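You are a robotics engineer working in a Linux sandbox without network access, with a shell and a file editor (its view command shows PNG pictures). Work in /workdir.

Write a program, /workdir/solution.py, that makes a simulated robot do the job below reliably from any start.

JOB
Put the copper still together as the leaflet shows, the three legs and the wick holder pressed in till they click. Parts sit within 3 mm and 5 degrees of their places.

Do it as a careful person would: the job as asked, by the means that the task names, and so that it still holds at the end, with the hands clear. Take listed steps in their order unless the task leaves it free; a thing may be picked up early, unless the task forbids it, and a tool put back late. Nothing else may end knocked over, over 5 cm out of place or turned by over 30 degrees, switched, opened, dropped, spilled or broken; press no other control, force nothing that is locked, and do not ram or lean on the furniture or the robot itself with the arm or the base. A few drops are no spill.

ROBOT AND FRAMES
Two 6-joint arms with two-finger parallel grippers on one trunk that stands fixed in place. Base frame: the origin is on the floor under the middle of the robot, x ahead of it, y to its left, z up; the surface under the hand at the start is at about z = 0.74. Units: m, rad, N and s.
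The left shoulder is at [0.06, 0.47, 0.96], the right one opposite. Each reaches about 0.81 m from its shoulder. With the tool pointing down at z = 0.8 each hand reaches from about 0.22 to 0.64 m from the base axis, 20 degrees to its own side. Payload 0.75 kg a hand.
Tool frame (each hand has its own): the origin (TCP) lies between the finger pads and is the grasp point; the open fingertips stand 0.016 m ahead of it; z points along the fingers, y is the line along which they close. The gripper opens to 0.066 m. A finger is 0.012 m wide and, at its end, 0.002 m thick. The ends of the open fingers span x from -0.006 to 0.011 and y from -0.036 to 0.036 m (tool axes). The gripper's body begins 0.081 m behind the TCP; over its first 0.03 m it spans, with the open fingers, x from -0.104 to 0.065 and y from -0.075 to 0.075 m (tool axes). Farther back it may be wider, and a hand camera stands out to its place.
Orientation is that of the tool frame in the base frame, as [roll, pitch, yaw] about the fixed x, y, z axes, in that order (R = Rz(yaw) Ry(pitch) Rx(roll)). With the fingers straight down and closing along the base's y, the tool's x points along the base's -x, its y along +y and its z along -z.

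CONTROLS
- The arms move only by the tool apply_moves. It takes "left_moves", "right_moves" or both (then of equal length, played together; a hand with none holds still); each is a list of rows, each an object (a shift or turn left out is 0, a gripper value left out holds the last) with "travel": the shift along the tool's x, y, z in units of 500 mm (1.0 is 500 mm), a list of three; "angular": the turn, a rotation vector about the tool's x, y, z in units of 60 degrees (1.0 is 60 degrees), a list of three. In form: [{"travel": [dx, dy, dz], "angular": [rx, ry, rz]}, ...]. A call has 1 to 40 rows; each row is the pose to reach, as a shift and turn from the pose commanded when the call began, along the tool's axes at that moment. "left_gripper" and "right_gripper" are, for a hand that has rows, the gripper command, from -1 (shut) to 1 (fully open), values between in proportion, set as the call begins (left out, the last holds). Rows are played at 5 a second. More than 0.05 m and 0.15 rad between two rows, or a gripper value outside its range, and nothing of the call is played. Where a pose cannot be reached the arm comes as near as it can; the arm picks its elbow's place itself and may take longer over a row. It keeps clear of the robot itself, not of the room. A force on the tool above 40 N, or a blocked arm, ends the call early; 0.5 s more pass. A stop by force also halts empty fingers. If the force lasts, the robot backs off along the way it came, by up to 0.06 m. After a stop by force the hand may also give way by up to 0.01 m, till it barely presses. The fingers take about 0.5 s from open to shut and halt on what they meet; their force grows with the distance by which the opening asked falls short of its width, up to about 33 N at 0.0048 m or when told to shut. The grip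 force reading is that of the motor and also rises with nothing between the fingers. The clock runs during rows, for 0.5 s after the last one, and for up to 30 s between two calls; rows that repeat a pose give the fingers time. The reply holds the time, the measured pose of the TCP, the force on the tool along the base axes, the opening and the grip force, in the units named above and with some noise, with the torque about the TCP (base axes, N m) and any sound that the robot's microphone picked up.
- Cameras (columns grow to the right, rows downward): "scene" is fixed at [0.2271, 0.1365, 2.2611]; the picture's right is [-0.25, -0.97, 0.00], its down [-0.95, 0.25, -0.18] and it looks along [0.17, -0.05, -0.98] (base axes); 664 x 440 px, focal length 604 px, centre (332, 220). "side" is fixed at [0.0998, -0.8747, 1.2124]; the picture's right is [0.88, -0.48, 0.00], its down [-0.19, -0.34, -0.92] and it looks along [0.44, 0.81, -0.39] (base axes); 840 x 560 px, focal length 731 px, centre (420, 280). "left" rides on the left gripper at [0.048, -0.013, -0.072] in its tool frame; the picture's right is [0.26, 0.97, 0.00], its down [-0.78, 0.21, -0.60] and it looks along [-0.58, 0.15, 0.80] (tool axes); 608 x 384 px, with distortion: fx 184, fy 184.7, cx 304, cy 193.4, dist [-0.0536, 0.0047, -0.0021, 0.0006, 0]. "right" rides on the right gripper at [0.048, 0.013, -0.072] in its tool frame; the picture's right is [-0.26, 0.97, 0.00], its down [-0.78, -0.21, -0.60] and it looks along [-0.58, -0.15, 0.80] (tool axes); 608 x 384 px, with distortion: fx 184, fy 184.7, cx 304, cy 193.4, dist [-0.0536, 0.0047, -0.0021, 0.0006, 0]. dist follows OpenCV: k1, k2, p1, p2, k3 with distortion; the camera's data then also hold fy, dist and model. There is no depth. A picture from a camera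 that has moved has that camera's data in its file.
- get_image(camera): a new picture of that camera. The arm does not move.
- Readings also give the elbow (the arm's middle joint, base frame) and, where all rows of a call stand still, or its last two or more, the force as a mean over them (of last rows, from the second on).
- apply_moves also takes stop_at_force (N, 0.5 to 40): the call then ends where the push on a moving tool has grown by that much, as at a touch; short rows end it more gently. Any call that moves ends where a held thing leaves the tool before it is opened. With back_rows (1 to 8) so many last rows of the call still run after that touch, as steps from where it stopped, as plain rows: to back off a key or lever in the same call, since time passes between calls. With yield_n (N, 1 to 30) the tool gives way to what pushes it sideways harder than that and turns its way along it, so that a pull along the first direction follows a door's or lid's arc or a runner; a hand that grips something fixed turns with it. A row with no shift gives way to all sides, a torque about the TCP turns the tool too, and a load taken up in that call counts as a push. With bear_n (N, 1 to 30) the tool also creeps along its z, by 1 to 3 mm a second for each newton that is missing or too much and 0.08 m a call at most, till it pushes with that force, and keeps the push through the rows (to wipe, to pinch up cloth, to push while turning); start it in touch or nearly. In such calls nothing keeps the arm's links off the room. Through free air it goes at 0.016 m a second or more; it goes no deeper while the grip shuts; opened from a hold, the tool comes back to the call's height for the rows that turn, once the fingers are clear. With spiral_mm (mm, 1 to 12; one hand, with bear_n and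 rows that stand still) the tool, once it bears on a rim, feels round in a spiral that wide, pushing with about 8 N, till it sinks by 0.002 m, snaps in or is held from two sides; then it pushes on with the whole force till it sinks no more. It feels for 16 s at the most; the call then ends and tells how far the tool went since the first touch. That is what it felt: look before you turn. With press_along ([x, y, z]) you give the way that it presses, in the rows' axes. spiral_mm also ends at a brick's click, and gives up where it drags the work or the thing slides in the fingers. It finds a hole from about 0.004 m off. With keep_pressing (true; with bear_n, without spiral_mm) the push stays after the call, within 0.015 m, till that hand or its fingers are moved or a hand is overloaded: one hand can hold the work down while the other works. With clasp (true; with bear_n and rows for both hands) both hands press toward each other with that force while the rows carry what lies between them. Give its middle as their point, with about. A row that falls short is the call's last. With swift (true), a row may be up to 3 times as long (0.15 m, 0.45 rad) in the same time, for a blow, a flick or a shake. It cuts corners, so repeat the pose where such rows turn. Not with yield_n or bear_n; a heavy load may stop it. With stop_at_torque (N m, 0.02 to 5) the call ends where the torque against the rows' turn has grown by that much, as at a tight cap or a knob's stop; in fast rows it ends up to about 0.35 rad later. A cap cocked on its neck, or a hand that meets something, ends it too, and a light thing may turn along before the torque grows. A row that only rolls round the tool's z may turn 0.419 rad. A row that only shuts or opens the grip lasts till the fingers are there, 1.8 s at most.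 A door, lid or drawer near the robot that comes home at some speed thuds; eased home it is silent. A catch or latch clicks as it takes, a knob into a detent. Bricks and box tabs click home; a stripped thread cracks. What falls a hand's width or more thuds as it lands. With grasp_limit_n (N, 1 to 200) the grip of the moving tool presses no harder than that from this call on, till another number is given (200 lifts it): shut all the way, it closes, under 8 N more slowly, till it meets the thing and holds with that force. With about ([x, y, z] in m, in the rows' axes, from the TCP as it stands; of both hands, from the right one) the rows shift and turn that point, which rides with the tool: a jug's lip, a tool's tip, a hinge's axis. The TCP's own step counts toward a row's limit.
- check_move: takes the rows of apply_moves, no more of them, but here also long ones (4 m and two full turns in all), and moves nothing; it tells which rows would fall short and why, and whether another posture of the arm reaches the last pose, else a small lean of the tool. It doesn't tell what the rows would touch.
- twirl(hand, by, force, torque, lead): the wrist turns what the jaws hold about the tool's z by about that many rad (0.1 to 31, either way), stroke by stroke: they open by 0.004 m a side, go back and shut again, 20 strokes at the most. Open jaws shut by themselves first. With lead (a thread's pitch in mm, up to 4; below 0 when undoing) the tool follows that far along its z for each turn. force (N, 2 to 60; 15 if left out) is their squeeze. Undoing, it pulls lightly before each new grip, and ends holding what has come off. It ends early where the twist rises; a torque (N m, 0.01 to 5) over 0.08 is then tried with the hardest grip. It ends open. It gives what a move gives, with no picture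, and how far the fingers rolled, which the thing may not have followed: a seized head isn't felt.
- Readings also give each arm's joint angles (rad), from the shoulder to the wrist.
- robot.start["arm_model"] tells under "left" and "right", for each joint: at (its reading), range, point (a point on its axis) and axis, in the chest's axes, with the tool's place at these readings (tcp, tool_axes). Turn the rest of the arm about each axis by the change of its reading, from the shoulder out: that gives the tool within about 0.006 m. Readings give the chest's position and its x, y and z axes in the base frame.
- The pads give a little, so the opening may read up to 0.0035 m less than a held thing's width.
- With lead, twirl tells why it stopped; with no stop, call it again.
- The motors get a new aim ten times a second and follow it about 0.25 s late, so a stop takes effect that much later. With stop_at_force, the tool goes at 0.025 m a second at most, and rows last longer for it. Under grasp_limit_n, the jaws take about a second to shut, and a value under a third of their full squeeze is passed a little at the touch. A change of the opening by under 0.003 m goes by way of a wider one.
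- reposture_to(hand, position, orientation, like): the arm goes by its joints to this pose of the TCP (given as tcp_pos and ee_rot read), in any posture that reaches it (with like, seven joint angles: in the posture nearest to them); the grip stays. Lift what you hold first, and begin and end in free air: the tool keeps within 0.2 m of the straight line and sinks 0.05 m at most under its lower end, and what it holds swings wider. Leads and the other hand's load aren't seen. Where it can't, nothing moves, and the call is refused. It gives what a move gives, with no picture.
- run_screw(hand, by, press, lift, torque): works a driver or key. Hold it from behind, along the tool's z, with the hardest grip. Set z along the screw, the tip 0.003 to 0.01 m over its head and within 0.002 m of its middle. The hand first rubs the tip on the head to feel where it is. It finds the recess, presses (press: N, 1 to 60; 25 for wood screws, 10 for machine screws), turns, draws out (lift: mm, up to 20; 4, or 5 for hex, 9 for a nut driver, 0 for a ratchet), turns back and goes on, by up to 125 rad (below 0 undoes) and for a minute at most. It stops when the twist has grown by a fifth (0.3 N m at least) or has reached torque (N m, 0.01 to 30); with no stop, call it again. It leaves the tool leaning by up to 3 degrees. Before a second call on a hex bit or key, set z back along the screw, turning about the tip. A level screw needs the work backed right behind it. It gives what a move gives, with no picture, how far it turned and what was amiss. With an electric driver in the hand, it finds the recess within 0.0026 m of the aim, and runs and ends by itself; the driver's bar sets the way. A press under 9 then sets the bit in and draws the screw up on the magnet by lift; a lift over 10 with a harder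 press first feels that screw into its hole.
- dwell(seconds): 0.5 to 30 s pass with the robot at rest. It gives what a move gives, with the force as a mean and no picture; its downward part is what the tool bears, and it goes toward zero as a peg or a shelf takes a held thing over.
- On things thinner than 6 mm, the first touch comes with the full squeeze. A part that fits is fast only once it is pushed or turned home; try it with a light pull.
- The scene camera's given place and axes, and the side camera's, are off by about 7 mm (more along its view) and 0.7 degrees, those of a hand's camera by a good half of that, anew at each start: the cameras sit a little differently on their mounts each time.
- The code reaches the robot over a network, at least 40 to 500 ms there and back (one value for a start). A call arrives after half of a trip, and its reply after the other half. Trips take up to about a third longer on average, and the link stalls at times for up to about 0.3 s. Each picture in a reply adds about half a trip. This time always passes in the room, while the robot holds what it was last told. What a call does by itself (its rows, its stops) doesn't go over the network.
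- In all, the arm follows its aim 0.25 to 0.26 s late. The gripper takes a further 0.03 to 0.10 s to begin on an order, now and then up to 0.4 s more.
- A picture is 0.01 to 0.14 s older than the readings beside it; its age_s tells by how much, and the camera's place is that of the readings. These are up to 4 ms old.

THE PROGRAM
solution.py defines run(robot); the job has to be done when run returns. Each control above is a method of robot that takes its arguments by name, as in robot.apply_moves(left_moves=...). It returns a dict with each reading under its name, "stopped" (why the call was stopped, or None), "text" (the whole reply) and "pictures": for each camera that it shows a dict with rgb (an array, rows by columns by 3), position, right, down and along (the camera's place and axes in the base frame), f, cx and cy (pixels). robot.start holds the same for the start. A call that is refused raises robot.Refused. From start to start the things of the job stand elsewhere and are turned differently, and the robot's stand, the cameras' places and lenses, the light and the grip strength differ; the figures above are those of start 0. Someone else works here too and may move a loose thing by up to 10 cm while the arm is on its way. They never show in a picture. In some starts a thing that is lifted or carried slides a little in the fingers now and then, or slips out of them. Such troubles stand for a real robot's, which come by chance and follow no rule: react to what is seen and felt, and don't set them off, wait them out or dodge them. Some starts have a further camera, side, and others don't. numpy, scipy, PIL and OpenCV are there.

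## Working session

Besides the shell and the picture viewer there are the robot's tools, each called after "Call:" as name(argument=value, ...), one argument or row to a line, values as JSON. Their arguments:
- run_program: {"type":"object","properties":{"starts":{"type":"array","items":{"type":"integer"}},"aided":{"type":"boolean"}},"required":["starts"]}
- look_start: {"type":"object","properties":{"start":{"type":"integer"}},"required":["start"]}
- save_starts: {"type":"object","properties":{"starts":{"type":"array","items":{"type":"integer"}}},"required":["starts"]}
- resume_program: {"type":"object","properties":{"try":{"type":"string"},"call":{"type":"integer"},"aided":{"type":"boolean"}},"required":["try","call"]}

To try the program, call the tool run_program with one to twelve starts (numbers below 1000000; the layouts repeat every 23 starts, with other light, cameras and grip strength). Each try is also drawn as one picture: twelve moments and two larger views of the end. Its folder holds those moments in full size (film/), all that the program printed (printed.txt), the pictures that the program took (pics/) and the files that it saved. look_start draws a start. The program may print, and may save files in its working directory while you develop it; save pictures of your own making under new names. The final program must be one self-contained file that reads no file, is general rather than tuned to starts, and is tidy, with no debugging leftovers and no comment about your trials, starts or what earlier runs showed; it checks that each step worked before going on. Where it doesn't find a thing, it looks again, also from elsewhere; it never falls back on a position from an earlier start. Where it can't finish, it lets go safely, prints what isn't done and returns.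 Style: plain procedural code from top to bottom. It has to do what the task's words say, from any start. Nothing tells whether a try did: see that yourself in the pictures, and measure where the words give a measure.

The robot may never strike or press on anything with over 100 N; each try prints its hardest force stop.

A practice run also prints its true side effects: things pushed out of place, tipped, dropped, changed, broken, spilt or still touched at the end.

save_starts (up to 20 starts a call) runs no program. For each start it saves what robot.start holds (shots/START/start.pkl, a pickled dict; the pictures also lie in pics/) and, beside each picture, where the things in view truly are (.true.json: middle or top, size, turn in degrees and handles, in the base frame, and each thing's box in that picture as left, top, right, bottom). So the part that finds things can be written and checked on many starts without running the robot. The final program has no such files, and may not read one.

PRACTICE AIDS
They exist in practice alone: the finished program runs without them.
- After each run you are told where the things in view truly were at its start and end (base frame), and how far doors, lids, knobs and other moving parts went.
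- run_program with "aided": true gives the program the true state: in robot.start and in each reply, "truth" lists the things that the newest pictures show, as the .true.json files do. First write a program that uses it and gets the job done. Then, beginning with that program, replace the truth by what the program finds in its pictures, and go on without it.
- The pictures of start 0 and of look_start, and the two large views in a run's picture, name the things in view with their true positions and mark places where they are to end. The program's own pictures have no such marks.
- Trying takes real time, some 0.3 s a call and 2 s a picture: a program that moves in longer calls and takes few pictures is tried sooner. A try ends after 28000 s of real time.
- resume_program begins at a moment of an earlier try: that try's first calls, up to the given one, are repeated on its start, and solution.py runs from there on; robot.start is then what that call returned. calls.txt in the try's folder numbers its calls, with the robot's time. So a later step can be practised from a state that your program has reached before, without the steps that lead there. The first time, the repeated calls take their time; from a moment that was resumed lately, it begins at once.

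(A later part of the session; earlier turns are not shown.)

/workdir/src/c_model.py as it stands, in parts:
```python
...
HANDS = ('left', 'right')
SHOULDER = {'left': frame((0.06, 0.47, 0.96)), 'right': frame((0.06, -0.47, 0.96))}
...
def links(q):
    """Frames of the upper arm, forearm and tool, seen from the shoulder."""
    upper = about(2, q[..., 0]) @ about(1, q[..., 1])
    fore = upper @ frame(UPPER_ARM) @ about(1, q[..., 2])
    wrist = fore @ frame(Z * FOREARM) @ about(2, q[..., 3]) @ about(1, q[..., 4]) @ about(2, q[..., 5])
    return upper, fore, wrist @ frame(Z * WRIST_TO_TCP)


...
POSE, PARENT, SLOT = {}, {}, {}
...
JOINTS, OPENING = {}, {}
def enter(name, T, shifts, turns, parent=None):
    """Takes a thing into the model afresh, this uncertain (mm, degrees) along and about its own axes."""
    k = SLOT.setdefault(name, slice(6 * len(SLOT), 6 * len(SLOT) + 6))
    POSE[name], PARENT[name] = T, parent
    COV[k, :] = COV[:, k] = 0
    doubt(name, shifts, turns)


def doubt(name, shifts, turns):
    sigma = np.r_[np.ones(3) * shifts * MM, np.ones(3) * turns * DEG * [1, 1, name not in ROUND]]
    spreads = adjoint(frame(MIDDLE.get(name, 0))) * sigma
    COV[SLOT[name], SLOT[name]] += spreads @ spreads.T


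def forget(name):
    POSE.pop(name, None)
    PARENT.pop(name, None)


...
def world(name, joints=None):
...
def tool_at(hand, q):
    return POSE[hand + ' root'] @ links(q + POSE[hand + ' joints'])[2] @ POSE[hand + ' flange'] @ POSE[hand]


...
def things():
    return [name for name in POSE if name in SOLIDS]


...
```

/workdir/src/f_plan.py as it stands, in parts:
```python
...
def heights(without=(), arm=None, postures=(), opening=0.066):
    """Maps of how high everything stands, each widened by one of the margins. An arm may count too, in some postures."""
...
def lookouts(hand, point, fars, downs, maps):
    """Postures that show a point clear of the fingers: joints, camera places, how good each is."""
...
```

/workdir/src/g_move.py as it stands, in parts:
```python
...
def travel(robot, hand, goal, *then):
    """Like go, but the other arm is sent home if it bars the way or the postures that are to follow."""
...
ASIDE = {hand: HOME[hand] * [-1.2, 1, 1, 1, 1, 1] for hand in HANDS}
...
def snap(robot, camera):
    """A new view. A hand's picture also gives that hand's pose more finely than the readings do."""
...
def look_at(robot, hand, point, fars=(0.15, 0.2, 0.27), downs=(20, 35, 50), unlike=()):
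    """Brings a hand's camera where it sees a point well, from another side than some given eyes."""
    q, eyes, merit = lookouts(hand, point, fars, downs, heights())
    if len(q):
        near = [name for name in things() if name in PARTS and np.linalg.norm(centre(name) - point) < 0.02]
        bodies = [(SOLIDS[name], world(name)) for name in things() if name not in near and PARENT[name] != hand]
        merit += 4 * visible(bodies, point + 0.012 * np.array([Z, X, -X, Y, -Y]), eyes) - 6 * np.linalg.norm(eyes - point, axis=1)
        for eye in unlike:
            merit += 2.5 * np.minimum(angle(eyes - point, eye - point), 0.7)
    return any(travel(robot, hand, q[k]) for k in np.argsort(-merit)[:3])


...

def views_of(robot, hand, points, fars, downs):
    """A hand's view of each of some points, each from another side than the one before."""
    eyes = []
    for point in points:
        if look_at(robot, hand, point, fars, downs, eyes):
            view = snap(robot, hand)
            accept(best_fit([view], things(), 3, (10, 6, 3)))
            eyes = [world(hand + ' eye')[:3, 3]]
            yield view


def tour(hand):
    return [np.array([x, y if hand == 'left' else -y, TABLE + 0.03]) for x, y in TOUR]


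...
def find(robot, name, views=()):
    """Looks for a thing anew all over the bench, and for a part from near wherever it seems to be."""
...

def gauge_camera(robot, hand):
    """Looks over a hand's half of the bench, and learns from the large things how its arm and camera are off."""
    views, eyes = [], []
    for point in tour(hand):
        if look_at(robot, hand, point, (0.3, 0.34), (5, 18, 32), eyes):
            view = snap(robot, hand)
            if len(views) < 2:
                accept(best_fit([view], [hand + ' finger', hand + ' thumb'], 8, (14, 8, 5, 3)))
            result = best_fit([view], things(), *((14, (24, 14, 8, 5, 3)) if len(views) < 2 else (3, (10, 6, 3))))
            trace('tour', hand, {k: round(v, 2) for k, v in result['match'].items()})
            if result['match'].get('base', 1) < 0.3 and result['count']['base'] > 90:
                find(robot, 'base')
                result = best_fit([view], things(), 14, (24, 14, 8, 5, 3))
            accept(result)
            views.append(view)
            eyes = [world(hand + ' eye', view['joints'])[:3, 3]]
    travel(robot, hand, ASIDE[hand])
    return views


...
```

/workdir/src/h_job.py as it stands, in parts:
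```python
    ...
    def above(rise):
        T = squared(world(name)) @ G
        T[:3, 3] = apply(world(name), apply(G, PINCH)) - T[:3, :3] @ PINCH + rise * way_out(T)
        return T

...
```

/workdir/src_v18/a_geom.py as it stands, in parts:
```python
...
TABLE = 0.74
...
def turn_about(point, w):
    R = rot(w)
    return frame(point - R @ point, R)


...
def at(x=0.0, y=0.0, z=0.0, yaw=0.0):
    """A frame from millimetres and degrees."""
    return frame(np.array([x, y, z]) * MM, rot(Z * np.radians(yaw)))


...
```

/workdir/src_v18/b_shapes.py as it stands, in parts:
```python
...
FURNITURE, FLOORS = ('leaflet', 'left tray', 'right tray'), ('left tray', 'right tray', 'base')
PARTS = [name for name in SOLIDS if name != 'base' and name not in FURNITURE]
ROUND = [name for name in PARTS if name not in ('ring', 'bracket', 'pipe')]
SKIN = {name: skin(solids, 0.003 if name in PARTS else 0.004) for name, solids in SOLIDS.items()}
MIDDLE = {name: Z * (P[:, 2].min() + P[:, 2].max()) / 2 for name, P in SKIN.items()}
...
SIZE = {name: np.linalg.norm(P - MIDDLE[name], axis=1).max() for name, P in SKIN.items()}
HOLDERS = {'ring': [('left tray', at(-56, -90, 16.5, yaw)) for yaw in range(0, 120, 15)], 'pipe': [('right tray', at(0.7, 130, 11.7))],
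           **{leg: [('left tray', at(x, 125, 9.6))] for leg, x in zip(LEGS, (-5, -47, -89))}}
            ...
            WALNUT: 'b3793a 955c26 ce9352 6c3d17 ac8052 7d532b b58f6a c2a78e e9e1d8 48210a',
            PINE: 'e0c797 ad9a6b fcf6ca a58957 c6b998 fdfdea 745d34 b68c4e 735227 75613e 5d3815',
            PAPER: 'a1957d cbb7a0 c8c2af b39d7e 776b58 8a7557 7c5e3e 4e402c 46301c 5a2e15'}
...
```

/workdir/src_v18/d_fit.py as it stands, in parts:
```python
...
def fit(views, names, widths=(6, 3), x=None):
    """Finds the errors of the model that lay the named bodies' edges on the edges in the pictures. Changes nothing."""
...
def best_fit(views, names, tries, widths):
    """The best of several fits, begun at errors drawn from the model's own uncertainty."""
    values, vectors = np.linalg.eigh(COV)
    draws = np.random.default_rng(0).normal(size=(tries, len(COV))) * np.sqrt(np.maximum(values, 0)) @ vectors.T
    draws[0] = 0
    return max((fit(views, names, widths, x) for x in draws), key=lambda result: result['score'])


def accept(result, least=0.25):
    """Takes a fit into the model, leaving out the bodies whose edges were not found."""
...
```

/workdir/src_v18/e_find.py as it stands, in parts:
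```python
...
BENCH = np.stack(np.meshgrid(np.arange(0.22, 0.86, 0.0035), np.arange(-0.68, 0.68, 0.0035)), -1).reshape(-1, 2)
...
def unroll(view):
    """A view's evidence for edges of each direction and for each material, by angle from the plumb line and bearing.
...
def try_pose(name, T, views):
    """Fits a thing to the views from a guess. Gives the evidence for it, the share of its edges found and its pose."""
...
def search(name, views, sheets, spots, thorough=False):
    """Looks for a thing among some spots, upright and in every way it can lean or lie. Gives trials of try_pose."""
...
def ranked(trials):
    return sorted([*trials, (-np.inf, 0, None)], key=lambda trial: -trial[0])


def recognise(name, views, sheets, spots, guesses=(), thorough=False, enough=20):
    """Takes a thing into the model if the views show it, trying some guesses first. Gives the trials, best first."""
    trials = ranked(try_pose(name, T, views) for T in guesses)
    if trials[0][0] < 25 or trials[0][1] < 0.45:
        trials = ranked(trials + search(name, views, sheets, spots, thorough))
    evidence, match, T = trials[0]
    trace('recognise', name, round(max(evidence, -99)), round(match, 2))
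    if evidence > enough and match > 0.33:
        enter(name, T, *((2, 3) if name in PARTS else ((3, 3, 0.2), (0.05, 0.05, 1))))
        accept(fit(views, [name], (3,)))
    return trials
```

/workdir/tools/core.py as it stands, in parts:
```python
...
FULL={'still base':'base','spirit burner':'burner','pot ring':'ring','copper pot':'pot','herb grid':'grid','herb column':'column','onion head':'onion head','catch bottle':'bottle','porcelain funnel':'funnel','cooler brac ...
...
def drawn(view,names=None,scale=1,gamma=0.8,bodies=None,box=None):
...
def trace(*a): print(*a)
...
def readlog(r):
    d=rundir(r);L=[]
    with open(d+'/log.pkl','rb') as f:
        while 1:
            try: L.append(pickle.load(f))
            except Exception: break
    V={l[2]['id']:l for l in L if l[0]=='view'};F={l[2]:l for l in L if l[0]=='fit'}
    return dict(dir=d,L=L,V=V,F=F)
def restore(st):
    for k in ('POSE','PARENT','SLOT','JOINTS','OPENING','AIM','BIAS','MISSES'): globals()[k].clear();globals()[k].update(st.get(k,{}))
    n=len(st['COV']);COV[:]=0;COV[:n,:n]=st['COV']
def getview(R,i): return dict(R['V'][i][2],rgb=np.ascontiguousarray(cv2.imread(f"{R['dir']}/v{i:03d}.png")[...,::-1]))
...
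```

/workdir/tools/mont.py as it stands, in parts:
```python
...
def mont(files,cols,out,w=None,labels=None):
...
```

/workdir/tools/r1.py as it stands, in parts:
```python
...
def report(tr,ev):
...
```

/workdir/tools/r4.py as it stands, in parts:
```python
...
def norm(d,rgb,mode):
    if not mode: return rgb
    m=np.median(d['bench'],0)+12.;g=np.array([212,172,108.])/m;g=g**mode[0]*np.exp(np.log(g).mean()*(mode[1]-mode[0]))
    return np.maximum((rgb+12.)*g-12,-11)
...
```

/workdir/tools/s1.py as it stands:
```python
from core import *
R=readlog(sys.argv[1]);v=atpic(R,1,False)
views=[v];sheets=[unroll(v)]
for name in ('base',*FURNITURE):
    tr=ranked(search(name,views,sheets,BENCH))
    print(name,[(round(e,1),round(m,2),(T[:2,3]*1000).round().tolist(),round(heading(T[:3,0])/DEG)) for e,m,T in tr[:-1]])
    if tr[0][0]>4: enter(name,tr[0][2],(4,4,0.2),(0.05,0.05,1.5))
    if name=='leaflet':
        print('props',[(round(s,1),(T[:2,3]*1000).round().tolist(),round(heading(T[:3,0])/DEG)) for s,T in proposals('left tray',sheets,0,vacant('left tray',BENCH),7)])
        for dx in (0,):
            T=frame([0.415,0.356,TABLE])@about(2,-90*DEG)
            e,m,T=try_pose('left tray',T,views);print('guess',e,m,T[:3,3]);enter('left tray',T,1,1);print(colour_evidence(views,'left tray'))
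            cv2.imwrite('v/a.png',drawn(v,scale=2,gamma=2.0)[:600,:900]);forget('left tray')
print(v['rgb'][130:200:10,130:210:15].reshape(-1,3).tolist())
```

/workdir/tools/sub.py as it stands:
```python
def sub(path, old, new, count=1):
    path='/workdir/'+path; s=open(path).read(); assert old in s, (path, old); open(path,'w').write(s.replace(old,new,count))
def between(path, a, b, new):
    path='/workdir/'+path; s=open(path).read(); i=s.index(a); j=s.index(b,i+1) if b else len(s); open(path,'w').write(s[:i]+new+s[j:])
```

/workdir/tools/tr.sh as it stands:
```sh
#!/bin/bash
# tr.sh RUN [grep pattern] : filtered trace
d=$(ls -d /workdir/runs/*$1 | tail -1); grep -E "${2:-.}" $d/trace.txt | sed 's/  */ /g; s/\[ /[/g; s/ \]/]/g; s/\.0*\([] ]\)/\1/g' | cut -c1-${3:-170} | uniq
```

View /workdir/v/a.png

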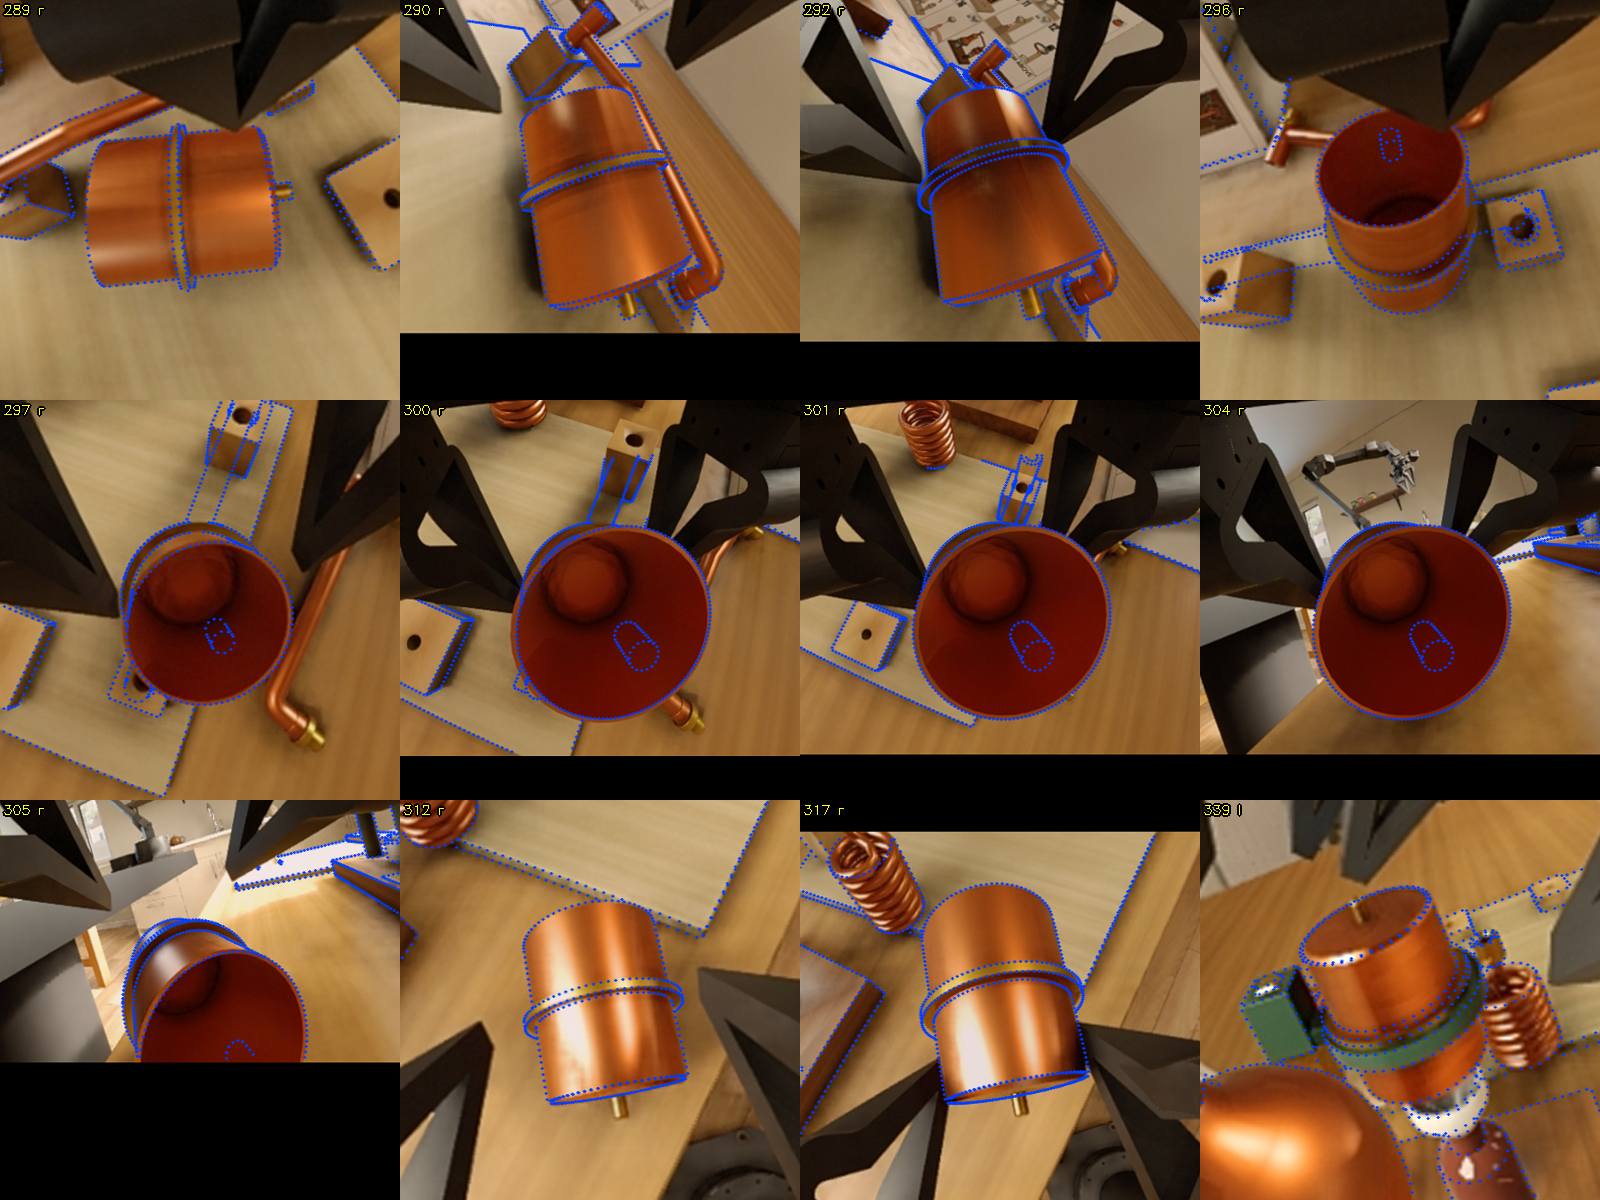

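```bash
cd /workdir; for d in runs/01[5-9]_*; do echo "$d steps=$(grep -c STEP $d/trace.txt) slips=$(grep -c 'left the tool' $d/trace.txt) review=$(grep -c review $d/trace.txt) $(grep 'left the tool' $d/trace.txt | cut -d']' -f1 | tr '\n' ' ') $(grep -h 'Not in' $d/printed.txt | cut -c1-40)"; done; tools/tr.sh 019_start62 "STEP|PLACED|review|recognise|examine|left the|plan" 150 | head -90
```

```text
runs/015_start21 steps=19 slips=2 review=2 [208 p97 398s [322 p145 584s  
runs/015_start4 steps=18 slips=0 review=0  
runs/016_start1 steps=4 slips=0 review=1  
runs/016_start12 steps=3 slips=0 review=0  
runs/016_start14 steps=6 slips=0 review=0  
runs/016_start19 steps=20 slips=0 review=0  
runs/016_start5 steps=21 slips=0 review=1  
runs/016_start9 steps=3 slips=0 review=0  
runs/017_start0 steps=0 slips=0 review=0  
runs/017_start1 steps=0 slips=0 review=0  
runs/017_start10 steps=0 slips=0 review=0  
runs/017_start12 steps=0 slips=0 review=0  
runs/017_start13 steps=0 slips=0 review=0  
runs/017_start14 steps=0 slips=0 review=0  
runs/017_start15 steps=0 slips=0 review=0  
runs/017_start17 steps=0 slips=0 review=0  
runs/017_start20 steps=0 slips=0 review=0  
runs/017_start7 steps=0 slips=0 review=0  
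runs/017_start9 steps=0 slips=0 review=0  
runs/018_start1 steps=29 slips=0 review=1  Not in place: thermometer
runs/018_start12 steps=20 slips=0 review=0  
runs/018_start14 steps=33 slips=1 review=1 [678 p303 1262s  Not in place: pipe, thermometer
runs/018_start16 steps=4 slips=0 review=2  Not in place: first leg, second leg, thi
runs/018_start19 steps=27 slips=0 review=0  Not in place: pipe, thermometer
runs/018_start2 steps=24 slips=0 review=0  Not in place: bracket, cooling pot, coil
runs/018_start5 steps=20 slips=0 review=0  
runs/018_start9 steps=19 slips=0 review=1  
runs/019_start48 steps=18 slips=0 review=0  
runs/019_start53 steps=20 slips=0 review=0  
runs/019_start56 steps=12 slips=0 review=0  Not in place: burner, wick holder, first
runs/019_start59 steps=19 slips=0 review=3  
runs/019_start60 steps=21 slips=0 review=2  
runs/019_start62 steps=31 slips=2 review=1 [637 p285 1283s [657 p292 1349s  Not in place: coil, pipe, thermometer
runs/019_start65 steps=20 slips=3 review=0 [286 p124 607s [504 p215 990s [524 p222 1043s  
runs/019_start66 steps=19 slips=0 review=0  
[34 p16 114s] recognise left tray 84 0.57
[34 p16 114s] recognise right tray 110 0.61
[34 p16 114s] recognise pipe 149 0.59
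[34 p16 114s] recognise ring 99 0.72
[34 p16 114s] recognise first leg 37 0.55
[34 p16 114s] recognise second leg 35 0.54
[34 p16 114s] recognise third leg 31 0.55
[34 p16 114s] recognise bracket 125 0.74
[34 p16 114s] recognise coil 119 0.6
[34 p16 114s] recognise cooling pot 132 0.65
[34 p16 114s] recognise pot 126 0.64
[34 p16 114s] recognise column 96 0.65
[34 p16 114s] recognise onion head 72 0.6
[34 p16 114s] recognise bottle 97 0.58
[34 p16 114s] recognise burner 41 0.5
[34 p16 114s] recognise grid 69 0.63
[34 p16 114s] recognise funnel 72 0.68
[34 p16 114s] recognise thermometer 37 0.58
[34 p16 114s] recognise wick holder -8 0.14
[34 p16 114s] examine wick holder 3.28 [653.3 270.5 758.7] 15
[40 p19 160s] recognise wick holder 7 0.55
[43 p20 171s] examine wick holder 1.35 [535.6 42.7 783.2] 1
[49 p23 192s] recognise wick holder -6 0.06
[49 p23 192s] examine wick holder 0.95 [657.3 -53.4 739.9] 1
[54 p26 209s] recognise wick holder 1 0.83
[69 p33 263s] examine wick holder 24.29 [643.5 463.7 739.6] 8
[75 p36 284s] recognise wick holder 21 0.5
[75 p36 284s] STEP burner
[75 p36 284s] plan burner left -inf False
[75 p36 284s] plan first leg left -8.61 [0 0 100 39.5 -7.5 74]
[103 p45 346s] STEP burner
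[103 p45 346s] plan burner left -10.74 False
[136 p59 423s] PLACED burner 0.78 -0.19 0.62 [-64.5 -3.4 16.6] [-64.5 -3.4 16.6]
[136 p59 423s] STEP wick holder
[136 p59 423s] plan wick holder left -3.48 False
[170 p73 498s] PLACED wick holder 0.36 0.63 1.65 [-64.5 -4.4 47.2] [-0.4 -0 30.6]
[170 p73 498s] STEP first leg
[170 p73 498s] plan first leg left -1.31 False
[220 p98 565s] PLACED first leg 0.14 0.17 0.33 [-64.9 39.9 11.2] [-64.9 39.9 11.2]
[220 p98 565s] STEP second leg
[220 p98 565s] plan second leg left -1.81 False
[258 p117 632s] PLACED second leg 0.83 8.32 0.89 [-103.8 -26.5 19.3] [-103.8 -26.5 19.3]
[258 p117 632s] STEP second leg
[258 p117 632s] plan second leg left -1.18 False
[290 p131 687s] PLACED second leg 0.39 0.14 0.4 [-103.1 -26.4 11.1] [-103.1 -26.4 11.1]
[290 p131 687s] STEP third leg
[290 p131 687s] plan third leg left -1.5 False
[332 p151 756s] PLACED third leg 0.62 0.16 0.11 [-27.4 -26.4 11.2] [-27.4 -26.4 11.2]
[332 p151 756s] STEP ring
[332 p151 756s] plan ring left -3.9 False
[362 p165 805s] PLACED ring 0.72 -0.21 0.18 [-65.6 -4.1 88.9] [-65.6 -4.1 88.9]
[362 p165 805s] STEP pot
[362 p165 805s] plan pot left -0.79 False
[393 p179 859s] PLACED pot 0.35 -0.44 0.23 [-65.6 -4.2 85.8] [-0.2 -0.3 -3.1]
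[393 p179 859s] STEP grid
[393 p179 859s] plan grid left -4.54 False
[434 p197 929s] PLACED grid 0.58 0.27 0.83 [-65 -2.2 140.5] [0.6 -0.1 54.7]
[434 p197 929s] STEP column
[434 p197 929s] plan column left -1.28 False
[468 p211 991s] PLACED column 0.24 0.68 0.41 [-64.8 -2.8 146.6] [0.2 -0.2 60.7]
[468 p211 991s] STEP onion head
[468 p211 991s] plan onion head right -4.01 False
[499 p224 1048s] PLACED onion head 0.85 0.58 0.22 [-65.4 -3.1 182.5] [0.4 0.7 36]
[499 p224 1048s] STEP bottle
[499 p224 1048s] plan bottle right -2.34 False
[534 p240 1110s] PLACED bottle 1.36 -0.14 1.63 [80.9 -3 16.9] [80.9 -3 16.9]
[534 p240 1110s] STEP funnel
[534 p240 1110s] plan funnel right -2.32 False
[568 p256 1165s] PLACED funnel 0.68 -0.19 0.81 [79.5 -3.4 63.4] [0.6 -0.3 46.3]
[568 p256 1165s] STEP bracket
[568 p256 1165s] plan bracket right -5.15 False
[623 p280 1251s] PLACED bracket 0.47 0.73 0.76 [79.6 -3.7 140.7] [79.6 -3.7 140.7]
[623 p280 1251s] STEP cooling pot
[623 p280 1251s] plan cooling pot right -2.27 False
[637 p285 1283s] REPLY ['stopped in row 11 (right hand): the held thing left the tool; the commanded pose is now the measured one']
[641 p286 1298s] examine cooling pot 15.96 [579 -344.4 774.3] 1
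[647 p289 1314s] recognise cooling pot 69 0.66
[647 p289 1314s] STEP cooling pot
[647 p289 1314s] plan cooling pot right -10.23 False
[657 p292 1349s] REPLY ['stopped in row 9 (right hand): the held thing left the tool; the commanded pose is now the measured one']
[661 p293 1361s] examine cooling pot 14.62 [659.2 -337.8 829.2] 1
[667 p296 1378s] recognise cooling pot 50 0.53
[667 p296 1378s] STEP cooling pot
[667 p296 1378s] plan cooling pot right -11.28 [-49.6 85.9 13.1 39 -15.3 76.7]
[694 p305 1436s] review pipe 5
[700 p308 1457s] examine pipe 13.81 [760.4 -300.4 749.1] 1
[706 p311 1478s] recognise pipe 64 0.5
[706 p311 1478s] STEP cooling pot
[706 p311 1478s] plan cooling pot right -3.06 False
[767 p339 1574s] PLACED cooling pot 0.45 2.14 0.64 [79.4 -3.3 106.5] [0.2 0.4 -34.2]
```

```bash
cd /workdir; tools/tr.sh 019_start62 "." 170 | awk '/STEP second leg/{f++} f==1' | head -40; echo ----; tools/tr.sh 019_start65 "STEP|review|examine|left the|plan|recognise|PLACED" 130 | awk '/STEP burner/{f=1} f' | grep -B3 -A7 "left the"; echo ---; tools/tr.sh 019_start59 "review|examine|FINAL" 130;  echo ---; tools/tr.sh 019_start60 "review|examine|plan" 130
```

```text
[220 p98 565s] STEP second leg
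[220 p98 565s] plan second leg left -1.81 False
[223 p99 574s] pick second leg 0.68 [14.4 0.8 46.5 0.3 -9 3.2]
[225 p100 577s] pick second leg 0.7 [7 2.7 24.7 -9.1 1.6 1.9]
[227 p101 579s] pick second leg 0.72 [0.3 -0.3 -2.1 -1.5 -0.8 -1.7]
[229 p102 581s] pick second leg 0.7 [-0.2 -0.1 1.4 2.2 -0.2 -1.4]
[231 p102 584s] shut 14.5 33.5
[233 p103 587s] wider second leg 0.33 0.45 4.32
[233 p103 587s] lifted 14.5 0.45 [0.4 0.1 3.9 12.4 92.8 -4]
[237 p105 608s] check 0.42 0.67 0.67 [-3.6 -0.2 29.4 -13.4 36.9 -0]
[240 p107 612s] check 0.42 0.66 0.66 [2.6 -2 15.8 -3.9 -4 0]
[243 p109 615s] check 0.42 0.66 0.66 [2.4 -1.4 14.4 -0.4 -6 -0]
[246 p111 617s] check 0.42 0.65 0.65 [1.4 -1.3 14.6 -0.8 0.4 -0]
[249 p113 620s] check 0.43 0.66 0.66 [1 -1 14.9 1.7 4.6 0]
[250 p113 622s] down [-0.3 -0.2 9.7 -0.2 1.3 -0] [-1.8 24.3 -4.5 -0.9 -4.7 -0.1] [-9.7, 8.0, 2.3]
[251 p113 624s] REPLY ['heard: snap']
[251 p113 624s] down [-1.3 0.8 8.5 1.8 4.7 -0] [0.1 28.9 10.7 -3.3 -11.5 4.3] [-3.0, 2.2, 8]
[253 p115 624s] check 0.47 0.66 0.66 [-0.1 -0.1 8.9 -2 -8.8 0]
[258 p117 632s] check 0.44 0.66 0.66 [0.6 -0.5 8.3 -9.3 -12.5 -0]
[258 p117 632s] PLACED second leg 0.83 8.32 0.89 [-103.8 -26.5 19.3] [-103.8 -26.5 19.3]
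----
[276 p121 588s] PLACED pot 0.78 -0.68 0.53 [-64.3 -3 85.8] [-0.6 0.5 -3.4]
[276 p121 588s] STEP grid
[276 p121 588s] plan grid left -3.89 False
[286 p124 607s] REPLY ['stopped in row 9 (left hand): the held thing left the tool; the commanded pose is now the measured one']
[290 p125 622s] examine grid 6.81 [470 275 754.3] 1
[296 p128 639s] recognise grid 49 0.65
[296 p128 639s] STEP grid
[296 p128 639s] plan grid left -3.82 False
[332 p143 690s] PLACED grid 1.12 0.07 0.1 [-64 -1.8 140.6] [1 -0.5 54.5]
[332 p143 690s] STEP column
[332 p143 690s] plan column left -1.33 False
--
[494 p212 970s] PLACED bracket 0.36 0.63 0.75 [79.8 -3.8 140.6] [79.8 -3.8 140.6]
[494 p212 970s] STEP cooling pot
[494 p212 970s] plan cooling pot right -1.44 False
[504 p215 990s] REPLY ['stopped in row 9 (right hand): the held thing left the tool; the commanded pose is now the measured one']
[508 p216 1005s] examine cooling pot 22.58 [506 -283.6 748.5] 1
[514 p219 1024s] recognise cooling pot 67 0.64
[514 p219 1024s] STEP cooling pot
[514 p219 1024s] plan cooling pot right -1.5 False
[524 p222 1043s] REPLY ['stopped in row 9 (right hand): the held thing left the tool; the commanded pose is now the measured one']
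[528 p223 1052s] examine cooling pot 22.92 [511.5 -289 749.5] 1
[534 p226 1071s] recognise cooling pot 68 0.64
[534 p226 1071s] STEP cooling pot
[534 p226 1071s] plan cooling pot right -1.42 False
[573 p242 1131s] PLACED cooling pot 0.52 0.35 0.6 [79.3 -2.9 104.7] [-0.2 0.5 -36]
[573 p242 1131s] STEP coil
[573 p242 1131s] plan coil right -2.42 False
---
[72 p29 216s] review burner 2
[80 p32 246s] examine burner 13.4 [440 54.1 776.3] 1
[86 p35 266s] review grid 2
[92 p38 288s] examine grid 14.93 [454.7 54.6 740] 1
[146 p65 371s] review wick holder 4
[741 p314 1492s] FINAL burner [0.8 -0.1 0.2] 0 0.55
[741 p314 1492s] FINAL wick holder [0.1 0.4 0.9] 0 0.37
[741 p314 1492s] FINAL first leg [0.3 0.1 0.2] 0 0.69
[741 p314 1492s] FINAL second leg [0.1 -0.1 0.1] 0 0.7
[741 p314 1492s] FINAL third leg [0.5 -0.4 0.3] 0 0.49
[741 p314 1492s] FINAL ring [1.1 0.3 0.5] 0 0.38
[741 p314 1492s] FINAL pot [0.6 -0.3 0.2] 0 0.5
[741 p314 1492s] FINAL grid [1 0 1.2] 0 0.62
[741 p314 1492s] FINAL column [0.8 0.2 1.2] 0 0.61
[741 p314 1492s] FINAL onion head [0.3 0.1 0.4] 0 0.46
[741 p314 1492s] FINAL bottle [1.8 -0.1 2.9] 0 0.37
[741 p314 1492s] FINAL funnel [1.2 -0.3 0.7] 0 0.36
[741 p314 1492s] FINAL bracket [0.5 0.9 1.2] 0 0.54
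[741 p314 1492s] FINAL cooling pot [1.1 -0.4 1] 0 0.44
[741 p314 1492s] FINAL coil [2.6 0.9 1.5] 0 0.43
[741 p314 1492s] FINAL pipe [0.5 0.6 1.4] 0 0.47
[741 p314 1492s] FINAL thermometer [1.1 0.1 1.1] 0 0.62
---
[34 p16 113s] examine wick holder 15.17 [618.4 312 738.1] 15
[40 p19 160s] examine thermometer 16.65 [712.2 343.1 737.3] 15
[46 p22 185s] plan burner left -6.05 False
[73 p34 241s] plan wick holder left -13.31 False
[113 p53 362s] plan first leg left -3.59 False
[154 p71 443s] plan second leg left -8.79 [0 0 100 30.4 10.7 74]
[177 p79 502s] review third leg 4
[179 p80 508s] plan second leg right -1.75 False
[214 p96 570s] plan third leg left -3.44 False
[251 p112 637s] plan ring left -9.9 False
[288 p128 717s] plan pot right -0.78 False
[322 p144 778s] review grid 2
[324 p145 784s] plan grid left -8.19 False
[358 p160 843s] plan column left -3.9 False
[391 p174 902s] plan onion head right -1.79 False
[425 p188 968s] plan bottle right -7.66 False
[451 p196 1032s] plan bottle left -6.62 False
[484 p210 1100s] plan funnel left -1.69 False
[518 p225 1176s] plan bracket left -4.1 False
[562 p243 1253s] plan cooling pot right -3.17 False
[595 p254 1330s] plan coil right -2.86 False
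[647 p272 1426s] plan pipe right -12.57 [-0 0 100 35 -0 91.5]
[662 p277 1476s] plan pipe left -4.3 False
[699 p292 1542s] plan thermometer left -7.12 False
[726 p300 1599s] plan thermometer right -3.28 False
```

```bash
cd /workdir; cat tools/sub.py; cat src/a_geom.py | sed -n 1,120p
```

```text
def sub(path, old, new, count=1):
    path='/workdir/'+path; s=open(path).read(); assert old in s, (path, old); open(path,'w').write(s.replace(old,new,count))
def between(path, a, b, new):
    path='/workdir/'+path; s=open(path).read(); i=s.index(a); j=s.index(b,i+1) if b else len(s); open(path,'w').write(s[:i]+new+s[j:])
import cv2
import numpy as np
from scipy.linalg import block_diag
from scipy.ndimage import gaussian_filter
from scipy.spatial import ConvexHull

MM, DEG = 0.001, np.pi / 180
TABLE = 0.74
EYE = np.eye(4)
X, Y, Z = np.eye(3)


# ---------------------------------------------------------------- poses

def unit(v):
    return v / (np.linalg.norm(v, axis=-1, keepdims=True) + 1e-12)


def cross(a, b):
    return np.stack([a[..., 1] * b[..., 2] - a[..., 2] * b[..., 1], a[..., 2] * b[..., 0] - a[..., 0] * b[..., 2],
                     a[..., 0] * b[..., 1] - a[..., 1] * b[..., 0]], -1)


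def rot(w):
    return cv2.Rodrigues(np.asarray(w, float))[0]


def rotvec(R):
    w = np.array([R[2, 1] - R[1, 2], R[0, 2] - R[2, 0], R[1, 0] - R[0, 1]]) / 2
    return w if R.trace() > 2.9999 else cv2.Rodrigues(np.ascontiguousarray(R))[0][:, 0]


def frame(p=(0, 0, 0), R=None):
    T = np.eye(4)
    T[:3, 3] = p
    if R is not None:
        T[:3, :3] = R
    return T


def inv(T):
    return frame(-T[:3, :3].T @ T[:3, 3], T[:3, :3].T)


def apply(T, P):
    if T.ndim == 2 or np.ndim(P) == 1:
        return np.asarray(P) @ T[..., :3, :3].swapaxes(-1, -2) + T[..., :3, 3]
    return P @ T[..., :3, :3].swapaxes(-1, -2) + T[..., None, :3, 3]


def turn_about(point, w):
    R = rot(w)
    return frame(point - R @ point, R)


def screw(twist):
    """The rigid motion of a twist (shift of the origin, turn)."""
    v, w = twist[:3], twist[3:]
    a = max(np.linalg.norm(w), 1e-4)
    wv = cross(w, v)
    return frame(v + (1 - np.cos(a)) / a ** 2 * wv + (a - np.sin(a)) / a ** 3 * cross(w, wv), rot(w))


def twist_of(T):
    return np.r_[T[:3, 3], rotvec(T[:3, :3])]


def adjoint(T):
    """Takes twists from a frame's own axes and origin to those of its parent."""
    A = np.zeros((6, 6))
    A[:3, :3] = A[3:, 3:] = T[:3, :3]
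    A[:3, 3:] = cross(T[:3, 3], T[:3, :3].T).T
    return A


def about(axis, a):
    """Frames turned by the angles a about the x, y or z axis (0, 1 or 2)."""
    T = np.zeros(np.shape(a) + (4, 4)) + EYE
    i, j = (axis + 1) % 3, (axis + 2) % 3
    T[..., i, i] = T[..., j, j] = np.cos(a)
    T[..., j, i], T[..., i, j] = np.sin(a), -np.sin(a)
    return T


def blend(A, B, u):
    """The pose a fraction u of the straight way from A to B."""
    return frame(A[:3, 3] + u * (B - A)[:3, 3], rot(u * rotvec(B[:3, :3] @ A[:3, :3].T)) @ A[:3, :3])


def angle(a, b):
    return np.arctan2(np.linalg.norm(cross(a, b), axis=-1), np.sum(a * b, axis=-1))


def swing(a, b):
    """The shortest turn that takes direction a to direction b."""
    axis = cross(a, b)
    if np.linalg.norm(axis) < 1e-9:
        axis = cross(a, X if abs(a[0]) < 0.9 else Y)
    return rot(unit(axis) * angle(a, b))


def heading(v):
    return np.arctan2(v[..., 1], v[..., 0])


def level(a):
    return np.stack([np.cos(a), np.sin(a), np.zeros_like(a, float)], -1)


def wrap(a):
    return (a + np.pi) % (2 * np.pi) - np.pi


def at(x=0.0, y=0.0, z=0.0, yaw=0.0):
    """A frame from millimetres and degrees."""
    return frame(np.array([x, y, z]) * MM, rot(Z * np.radians(yaw)))


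# ---------------------------------------------------------------- solids
```

```bash
cd /workdir; cat tools/r1.py tools/r2.py; cat tools/res.py
```

```text
# r1.py runs... : offline recognition of the survey; stores the state in /tmp/rec_RUN.pkl
from core import *
def trace(*a): pass
import core; core.trace=trace
def tourviews(R):
    sc=[i for i in sorted(R['V']) if R['V'][i][2]['eye']=='scene eye']
    last=sc[1];restore(R['V'][last][3]);views=[getview(R,last)]+[getview(R,i) for i in range(2,last)]
    return views,{FULL[t['name']]:t for t in R['V'][last][4] or [] if t['name'] in FULL}
def report(tr,ev):
    out=[];ns=[n for n in ('ring','pot','column','onion head','bottle','bracket','cooling pot','pipe','grid') if n in POSE and n in tr]
    A=np.array([tr[n]['centre'] for n in ns]);B=np.array([apply(world(n),MIDDLE[n]+(Y*0.0135 if n=='bracket' else 0)) for n in ns]);ok=np.linalg.norm(A-B,axis=1)<0.025;A,B=A[ok],B[ok]
    def f(p):
        w=1/(np.linalg.norm(A-p,axis=1)+0.05)**2;return np.array(p)+w@(B-A)/w.sum()
    for n in PARTS:
        if n in LEGS or n not in tr:
            if n not in POSE or ev[n][0]<25: out.append(f'{n[:7]}:{ev[n]}')
            continue
        t=tr[n]
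        if n not in POSE: out.append(f"{n[:6]}:MISSING{ev[n]}");continue
        c=apply(world(n),MIDDLE[n]+(Y*0.0135 if n=='bracket' else 0));d=np.linalg.norm(c-f(t['centre']))*1000;dt=angle(world(n)[:3,2],Z)/DEG-t.get('tilt',0)
        if d>9 or abs(dt)>7 or ev[n][0]<25: out.append(f"{n[:6]}:{'BAD ' if d>9 or abs(dt)>7 else ''}{d:.0f}mm {dt:.0f}d {ev[n]}")
    return out
if __name__=='__main__':
  for r in sys.argv[1:]:
    R=readlog(r);views,tr=tourviews(R);t0=time.process_time();ev={}
    def tr_(k,n,*a): ev[n]=a
    core.trace=tr_
    core.sort_out(views)
    print(r,f'{time.process_time()-t0:.0f}s',[(n[:5],ev.get(n)) for n in FURNITURE[1:] if ev.get(n,(0,))[0]<60],report(tr,ev),flush=True)
    pickle.dump(dict(POSE=dict(POSE),PARENT=dict(PARENT),SLOT=dict(SLOT),COV=COV[:6*len(SLOT),:6*len(SLOT)].copy(),JOINTS=dict(JOINTS),OPENING=dict(OPENING)),open(f'/tmp/rec_{r}.pkl','wb'))
# r2.py runs... : completes the recognised state from the truth -> /tmp/gt_RUN.pkl ; prints evidence at the true poses
from r1 import *
def mid(n,T=None): return apply(world(n) if T is None else T,MIDDLE[n]+(Y*0.0135 if n=='bracket' else 0))
def aligned(tr):
    ns=[n for n in ('ring','pot','column','onion head','bottle','bracket','cooling pot','pipe','grid') if n in POSE and n in tr]
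    A=np.array([tr[n]['centre'] for n in ns]);B=np.array([mid(n) for n in ns]);ok=np.linalg.norm(A-B,axis=1)<0.025;A,B=A[ok],B[ok]
    def f(p):
        w=1/(np.linalg.norm(A-p,axis=1)+0.05)**2;return np.array(p)+w@(B-A)/w.sum()
    return f
def closeups(R):
    out={};lines=open(R['dir']+'/trace.txt').read().split('\n')
    st=[(int(l.split()[1][1:]),l.split('CLOSE ')[1]) for l in lines if 'CLOSE' in l]
    for (p,n),(p2,_) in zip(st,st[1:]+[(max(R['V']),0)]): out[n]=[getview(R,i) for i in range(p+1,p2+1)]
    return out
def savestate(path): pickle.dump(dict(POSE=dict(POSE),PARENT=dict(PARENT),SLOT=dict(SLOT),COV=COV[:6*len(SLOT),:6*len(SLOT)].copy(),JOINTS=dict(JOINTS),OPENING=dict(OPENING)),open(path,'wb'))
if __name__=='__main__':
  ims=[];lab=[]
  for r in sys.argv[2:]:
    R=readlog(r);views,tr=tourviews(R);restore(pickle.load(open(f'/tmp/rec_{r}.pkl','rb')));f=aligned(tr);C=closeups(R);out=[]
    for leg in LEGS:
        if leg not in POSE:
            e,m,T=try_pose(leg,world('left tray')@HOLDERS[leg][0][1],views);out.append(f'{leg} {e:.0f} {m:.2f}');enter(leg,T,1,1)
    for n in ('burner','coil','grid','funnel','thermometer','wick holder'):
        c=f(tr[n]['centre']);tilt=tr[n].get('tilt',0)*DEG;miss=n not in POSE or np.linalg.norm(mid(n)-c)>0.01;forget(n)
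        e,m,T=max((try_pose(n,frame(c)@about(2,yaw*DEG)@about(0,tilt)@frame(-MIDDLE[n]),views+C.get(n,[])) for yaw in (range(0,360,30) if tilt>0.1 else [0])),key=lambda t:t[0])
        e,m,_=try_pose(n,T,views);enter(n,T,1,1);ce=colour_evidence(views,n);s=f"{n[:4]}{'!'*int(miss)} {e-ce:.0f}+{ce:.0f}"
        if n in C:
            e,m,_=try_pose(n,T,C[n]);enter(n,T,1,1);ce=colour_evidence(C[n],n);s+=f"/{e-ce:.0f}+{ce:.0f}"
        out.append(s)
        if miss:
            near=sorted(views[1:],key=lambda v:np.linalg.norm(posed(v)['T'][:3,3]-c))
            for v in [views[0]]+near[:2]+C.get(n,[])[:1]: ims.append(drawn(v,names=['x'],scale=160,box=(mid(n),0.1)));lab.append(r[9:]+n[:4])
    print(r[9:],' | '.join(out),flush=True);savestate(f'/tmp/gt_{r}.pkl')
  mont(ims,8,sys.argv[1],160,lab)
# res.py RUN [index]: lists step boundaries, or writes resume.pkl for one
from core import *
R=readlog(sys.argv[1]);S=[l for l in R['L'] if l[0]=='step']
if len(sys.argv)<3: print([(i,l[1],l[2]) for i,l in enumerate(S)])
else: l=S[int(sys.argv[2])];pickle.dump((l[3],l[1]),open('/workdir/resume.pkl','wb'));print(R['dir'],'call',l[1],l[2],l[5])
```

```bash
cd /workdir; cp -r src src_v19; cd tools; cat > /tmp/e.py <<'E'
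from sub import *
sub('src/b_shapes.py',"PINE: 'e0c797 ad9a6b fcf6ca a58957 c6b998 fdfdea 745d34 b68c4e 735227 75613e 5d3815'","PINE: 'e0c797 ad9a6b fcf6ca a58957 c6b998 fdfdea 745d34 b68c4e 735227 75613e 5d3815 ffffff ffffff ffffff'")
sub('src/e_find.py',"""    evidence, match, T = trials[0]
    trace('recognise'""","""    if thorough and name in ROUND and trials[0][1]:
        upended = turn_about(Z * SKIN[name][:, 2].mean(), np.pi * X)
        trials = ranked([*trials, try_pose(name, trials[0][2] @ upended, views)])
    evidence, match, T = trials[0]
    trace('recognise'""")
sub('src/g_move.py','''    """Brings a hand's camera where it sees a point well, from another side than some given eyes."""
    q, eyes, merit = lookouts(hand, point, fars, downs, heights())
''','''    """Brings a hand's camera where it sees a point well, from another side than some given eyes.
    A part that is missing may stand anywhere, so the hand keeps above its height."""
    tallest = max([2 * MIDDLE[name][2] for name in PARTS if name not in POSE], default=0)
    q, eyes, merit = lookouts(hand, point, fars, downs, np.maximum(heights(), np.float32(TABLE + tallest)))
''')
sub('src/g_move.py','''def views_of(robot, hand, points, fars, downs):''','''def views_of(robot, hand, points, fars, downs, gauged=True):''')
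sub('src/g_move.py','''            accept(best_fit([view], things(), 3, (10, 6, 3)))
            eyes = [world(hand + ' eye')[:3, 3]]''','''            if gauged:
                accept(best_fit([view], things(), 3, (10, 6, 3)))
            eyes = [world(hand + ' eye')[:3, 3]]''')
between('src/g_move.py','def gauge_camera',None,'''def sketch(view):
    """Takes the large things into the model anew from a view from above."""
    for name in ('base', *FURNITURE):
        forget(name)
    sheets = [unroll(view)]
    for name in ('base', *FURNITURE):
        evidence, _, T = ranked(search(name, [view], sheets, BENCH))[0]
        if evidence > 4:
            enter(name, T, (20, 20, 0.2), (0.05, 0.05, 3))
    accept(fit([view], things(), (4, 3)))


def gauge_camera(hand, views):
    """Learns from a hand's views of its fingers, the trays and the base how its arm and camera are off.
    Each view alone makes a guess, and the guess that suits all of them best is taken."""
    floors = [name for name in FLOORS if name in POSE]
    accept(best_fit(views[:2], [hand + ' finger', hand + ' thumb'], 8, (14, 8, 5, 3)))
    guesses = [best_fit([view], floors, 6, (24, 14, 8))['x'] for view in views]
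    result = max((fit(views, floors, (14, 8, 5, 3), x) for x in guesses), key=lambda result: result['score'])
    trace('gauge', hand, result['score'], {k: round(v, 2) for k, v in result['match'].items()})
    accept(result)


def sort_out(views):
    """Makes sense of the views from a tour of the bench, the last of which is from above."""
    sketch(views[-1])
    for hand in HANDS:
        if own := [view for view in views if view['eye'] == hand + ' eye']:
            gauge_camera(hand, own)
    if 'leaflet' in POSE:
        doubt('leaflet', (12, 12, 0), (0, 0, 3))
        accept(best_fit(views, ['leaflet'], 4, (14, 8, 5, 3)))
    sheets = [unroll(view) for view in views]
    for name in FLOORS:
        guesses = [world(name) @ at(x, y) for x, y in ((0, 0), (9, 0), (-9, 0), (0, 9), (0, -9)) if name in POSE]
        recognise(name, views, sheets, BENCH, guesses)
    for name in sorted(PARTS, key=lambda part: (part not in HOLDERS, -SIZE[part])):
        recognise(name, views, sheets, BENCH, [world(tray) @ T for tray, T in HOLDERS.get(name, ()) if tray in POSE])


def survey(robot):
    """Looks over the bench from above and with each hand, and finds the things on it."""
    sketch(snap(robot, 'scene'))
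    views = []
    for hand in HANDS:
        views += views_of(robot, hand, tour(hand), (0.3, 0.34), (5, 18, 32), gauged=False)
        travel(robot, hand, ASIDE[hand])
    views.append(snap(robot, 'scene'))
    sort_out(views)
    for name in ('base', *PARTS):
        if name not in POSE:
            find(robot, name, views)
''')
E
PYTHONPATH=. python3 /tmp/e.py; cd ..; cat > tools/s2.py <<'E'
# s2.py runs : offline replay of the survey from the start
from r1 import *
import core
def replay(r,verbose=True):
    R=readlog(r);sc=[i for i in sorted(R['V']) if R['V'][i][2]['eye']=='scene eye']
    right=[i for i in sorted(R['V']) if R['V'][i][2]['eye']=='right eye']
    last=[i for i in sc if i>right[2]][0]
    restore(R['V'][1][3]);core.sketch(getview(R,1))
    ids=[i for i in range(2,last) if i not in sc]+[last]
    views=[getview(R,i) for i in ids];tr={FULL[t['name']]:t for t in R['V'][last][4] or [] if t['name'] in FULL}
    JOINTS.update(views[-1]['joints']);ev={};t0=time.process_time();g=[]
    def tr_(k,n,*a):
        if k=='gauge': g.append(f"{n[0]} {a[0]:.0f} "+' '.join(f'{x:.2f}' for x in a[1].values()))
        else: ev[n]=a
    core.trace=tr_;core.sort_out(views)
    lf=fit(views,['leaflet'],(3,))['match'].get('leaflet',0) if 'leaflet' in POSE else -1
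    err=[]
    for v in views[:-1]:
        h=v['eye'].split()[0];q=v['joints'][h];err.append(np.linalg.norm((tool_at(h,q)-SHOULDER[h]@links(q)[2])[:3,3])*1000)
    try: rep=report(tr,ev)
    except Exception as e: rep=str(e)
    print(r[4:],f'{time.process_time()-t0:.0f}s',g,f'leaf {lf:.2f} off {max(err):.0f}',[ev.get(n) for n in FLOORS],rep,flush=True)
    return views
if __name__=='__main__':
    for r in sys.argv[1:]: views=replay(r)
    mont([drawn(v) for v in views[:9]],3,'v/a.png',608,[str(i) for i in range(9)])
E
export OPENBLAS_NUM_THREADS=1; python3 tools/s1.py 019_start56 | cut -c1-330 | head -6; python3 tools/s2.py 019_start56
```

```text
base [(np.float64(18.1), 0.69, [410.0, -4.0], 7), (np.float64(7.4), 0.46, [388.0, -12.0], 6)]
leaflet [(np.float64(21.1), 0.55, [636.0, 70.0], -88), (np.float64(18.4), 0.67, [632.0, 51.0], -85), (np.float64(18.2), 0.41, [613.0, 66.0], -89), (np.float64(14.3), 0.3, [682.0, 73.0], -95), (np.float64(13.1), 0.26, [661.0, 70.0], -97), (np.float64(4.3), 0.15, [595.0, 3.0], -67), (np.float64(-3.3), 0.13, [566.0, -64.0], -40)]
props [(9.4, [416.0, 338.0], -87), (4.9, [700.0, 419.0], 109), (4.7, [409.0, 317.0], -93), (4.5, [364.0, 331.0], -90), (3.8, [686.0, 384.0], 93), (3.6, [710.0, 632.0], -90), (3.4, [647.0, 391.0], 106)]
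guess 7.339646133898101 0.5062376498410008 [0.42 0.36 0.74]
-0.9929385863280361
left tray [(np.float64(7.0), 0.5, [417.0, 341.0], -89), (np.float64(-7.4), 0.14, [699.0, 419.0], 109)]
start56 81s ['l 115 0.58 0.53 0.44', 'r 169 0.71 0.47 0.59'] leaf 0.51 off 16 [(93, 0.52), (101, 0.59), (163, 0.67)] ['burner:2mm 4d (24, 0.39)', 'thermo:MISSING(7, 0.4)']
```

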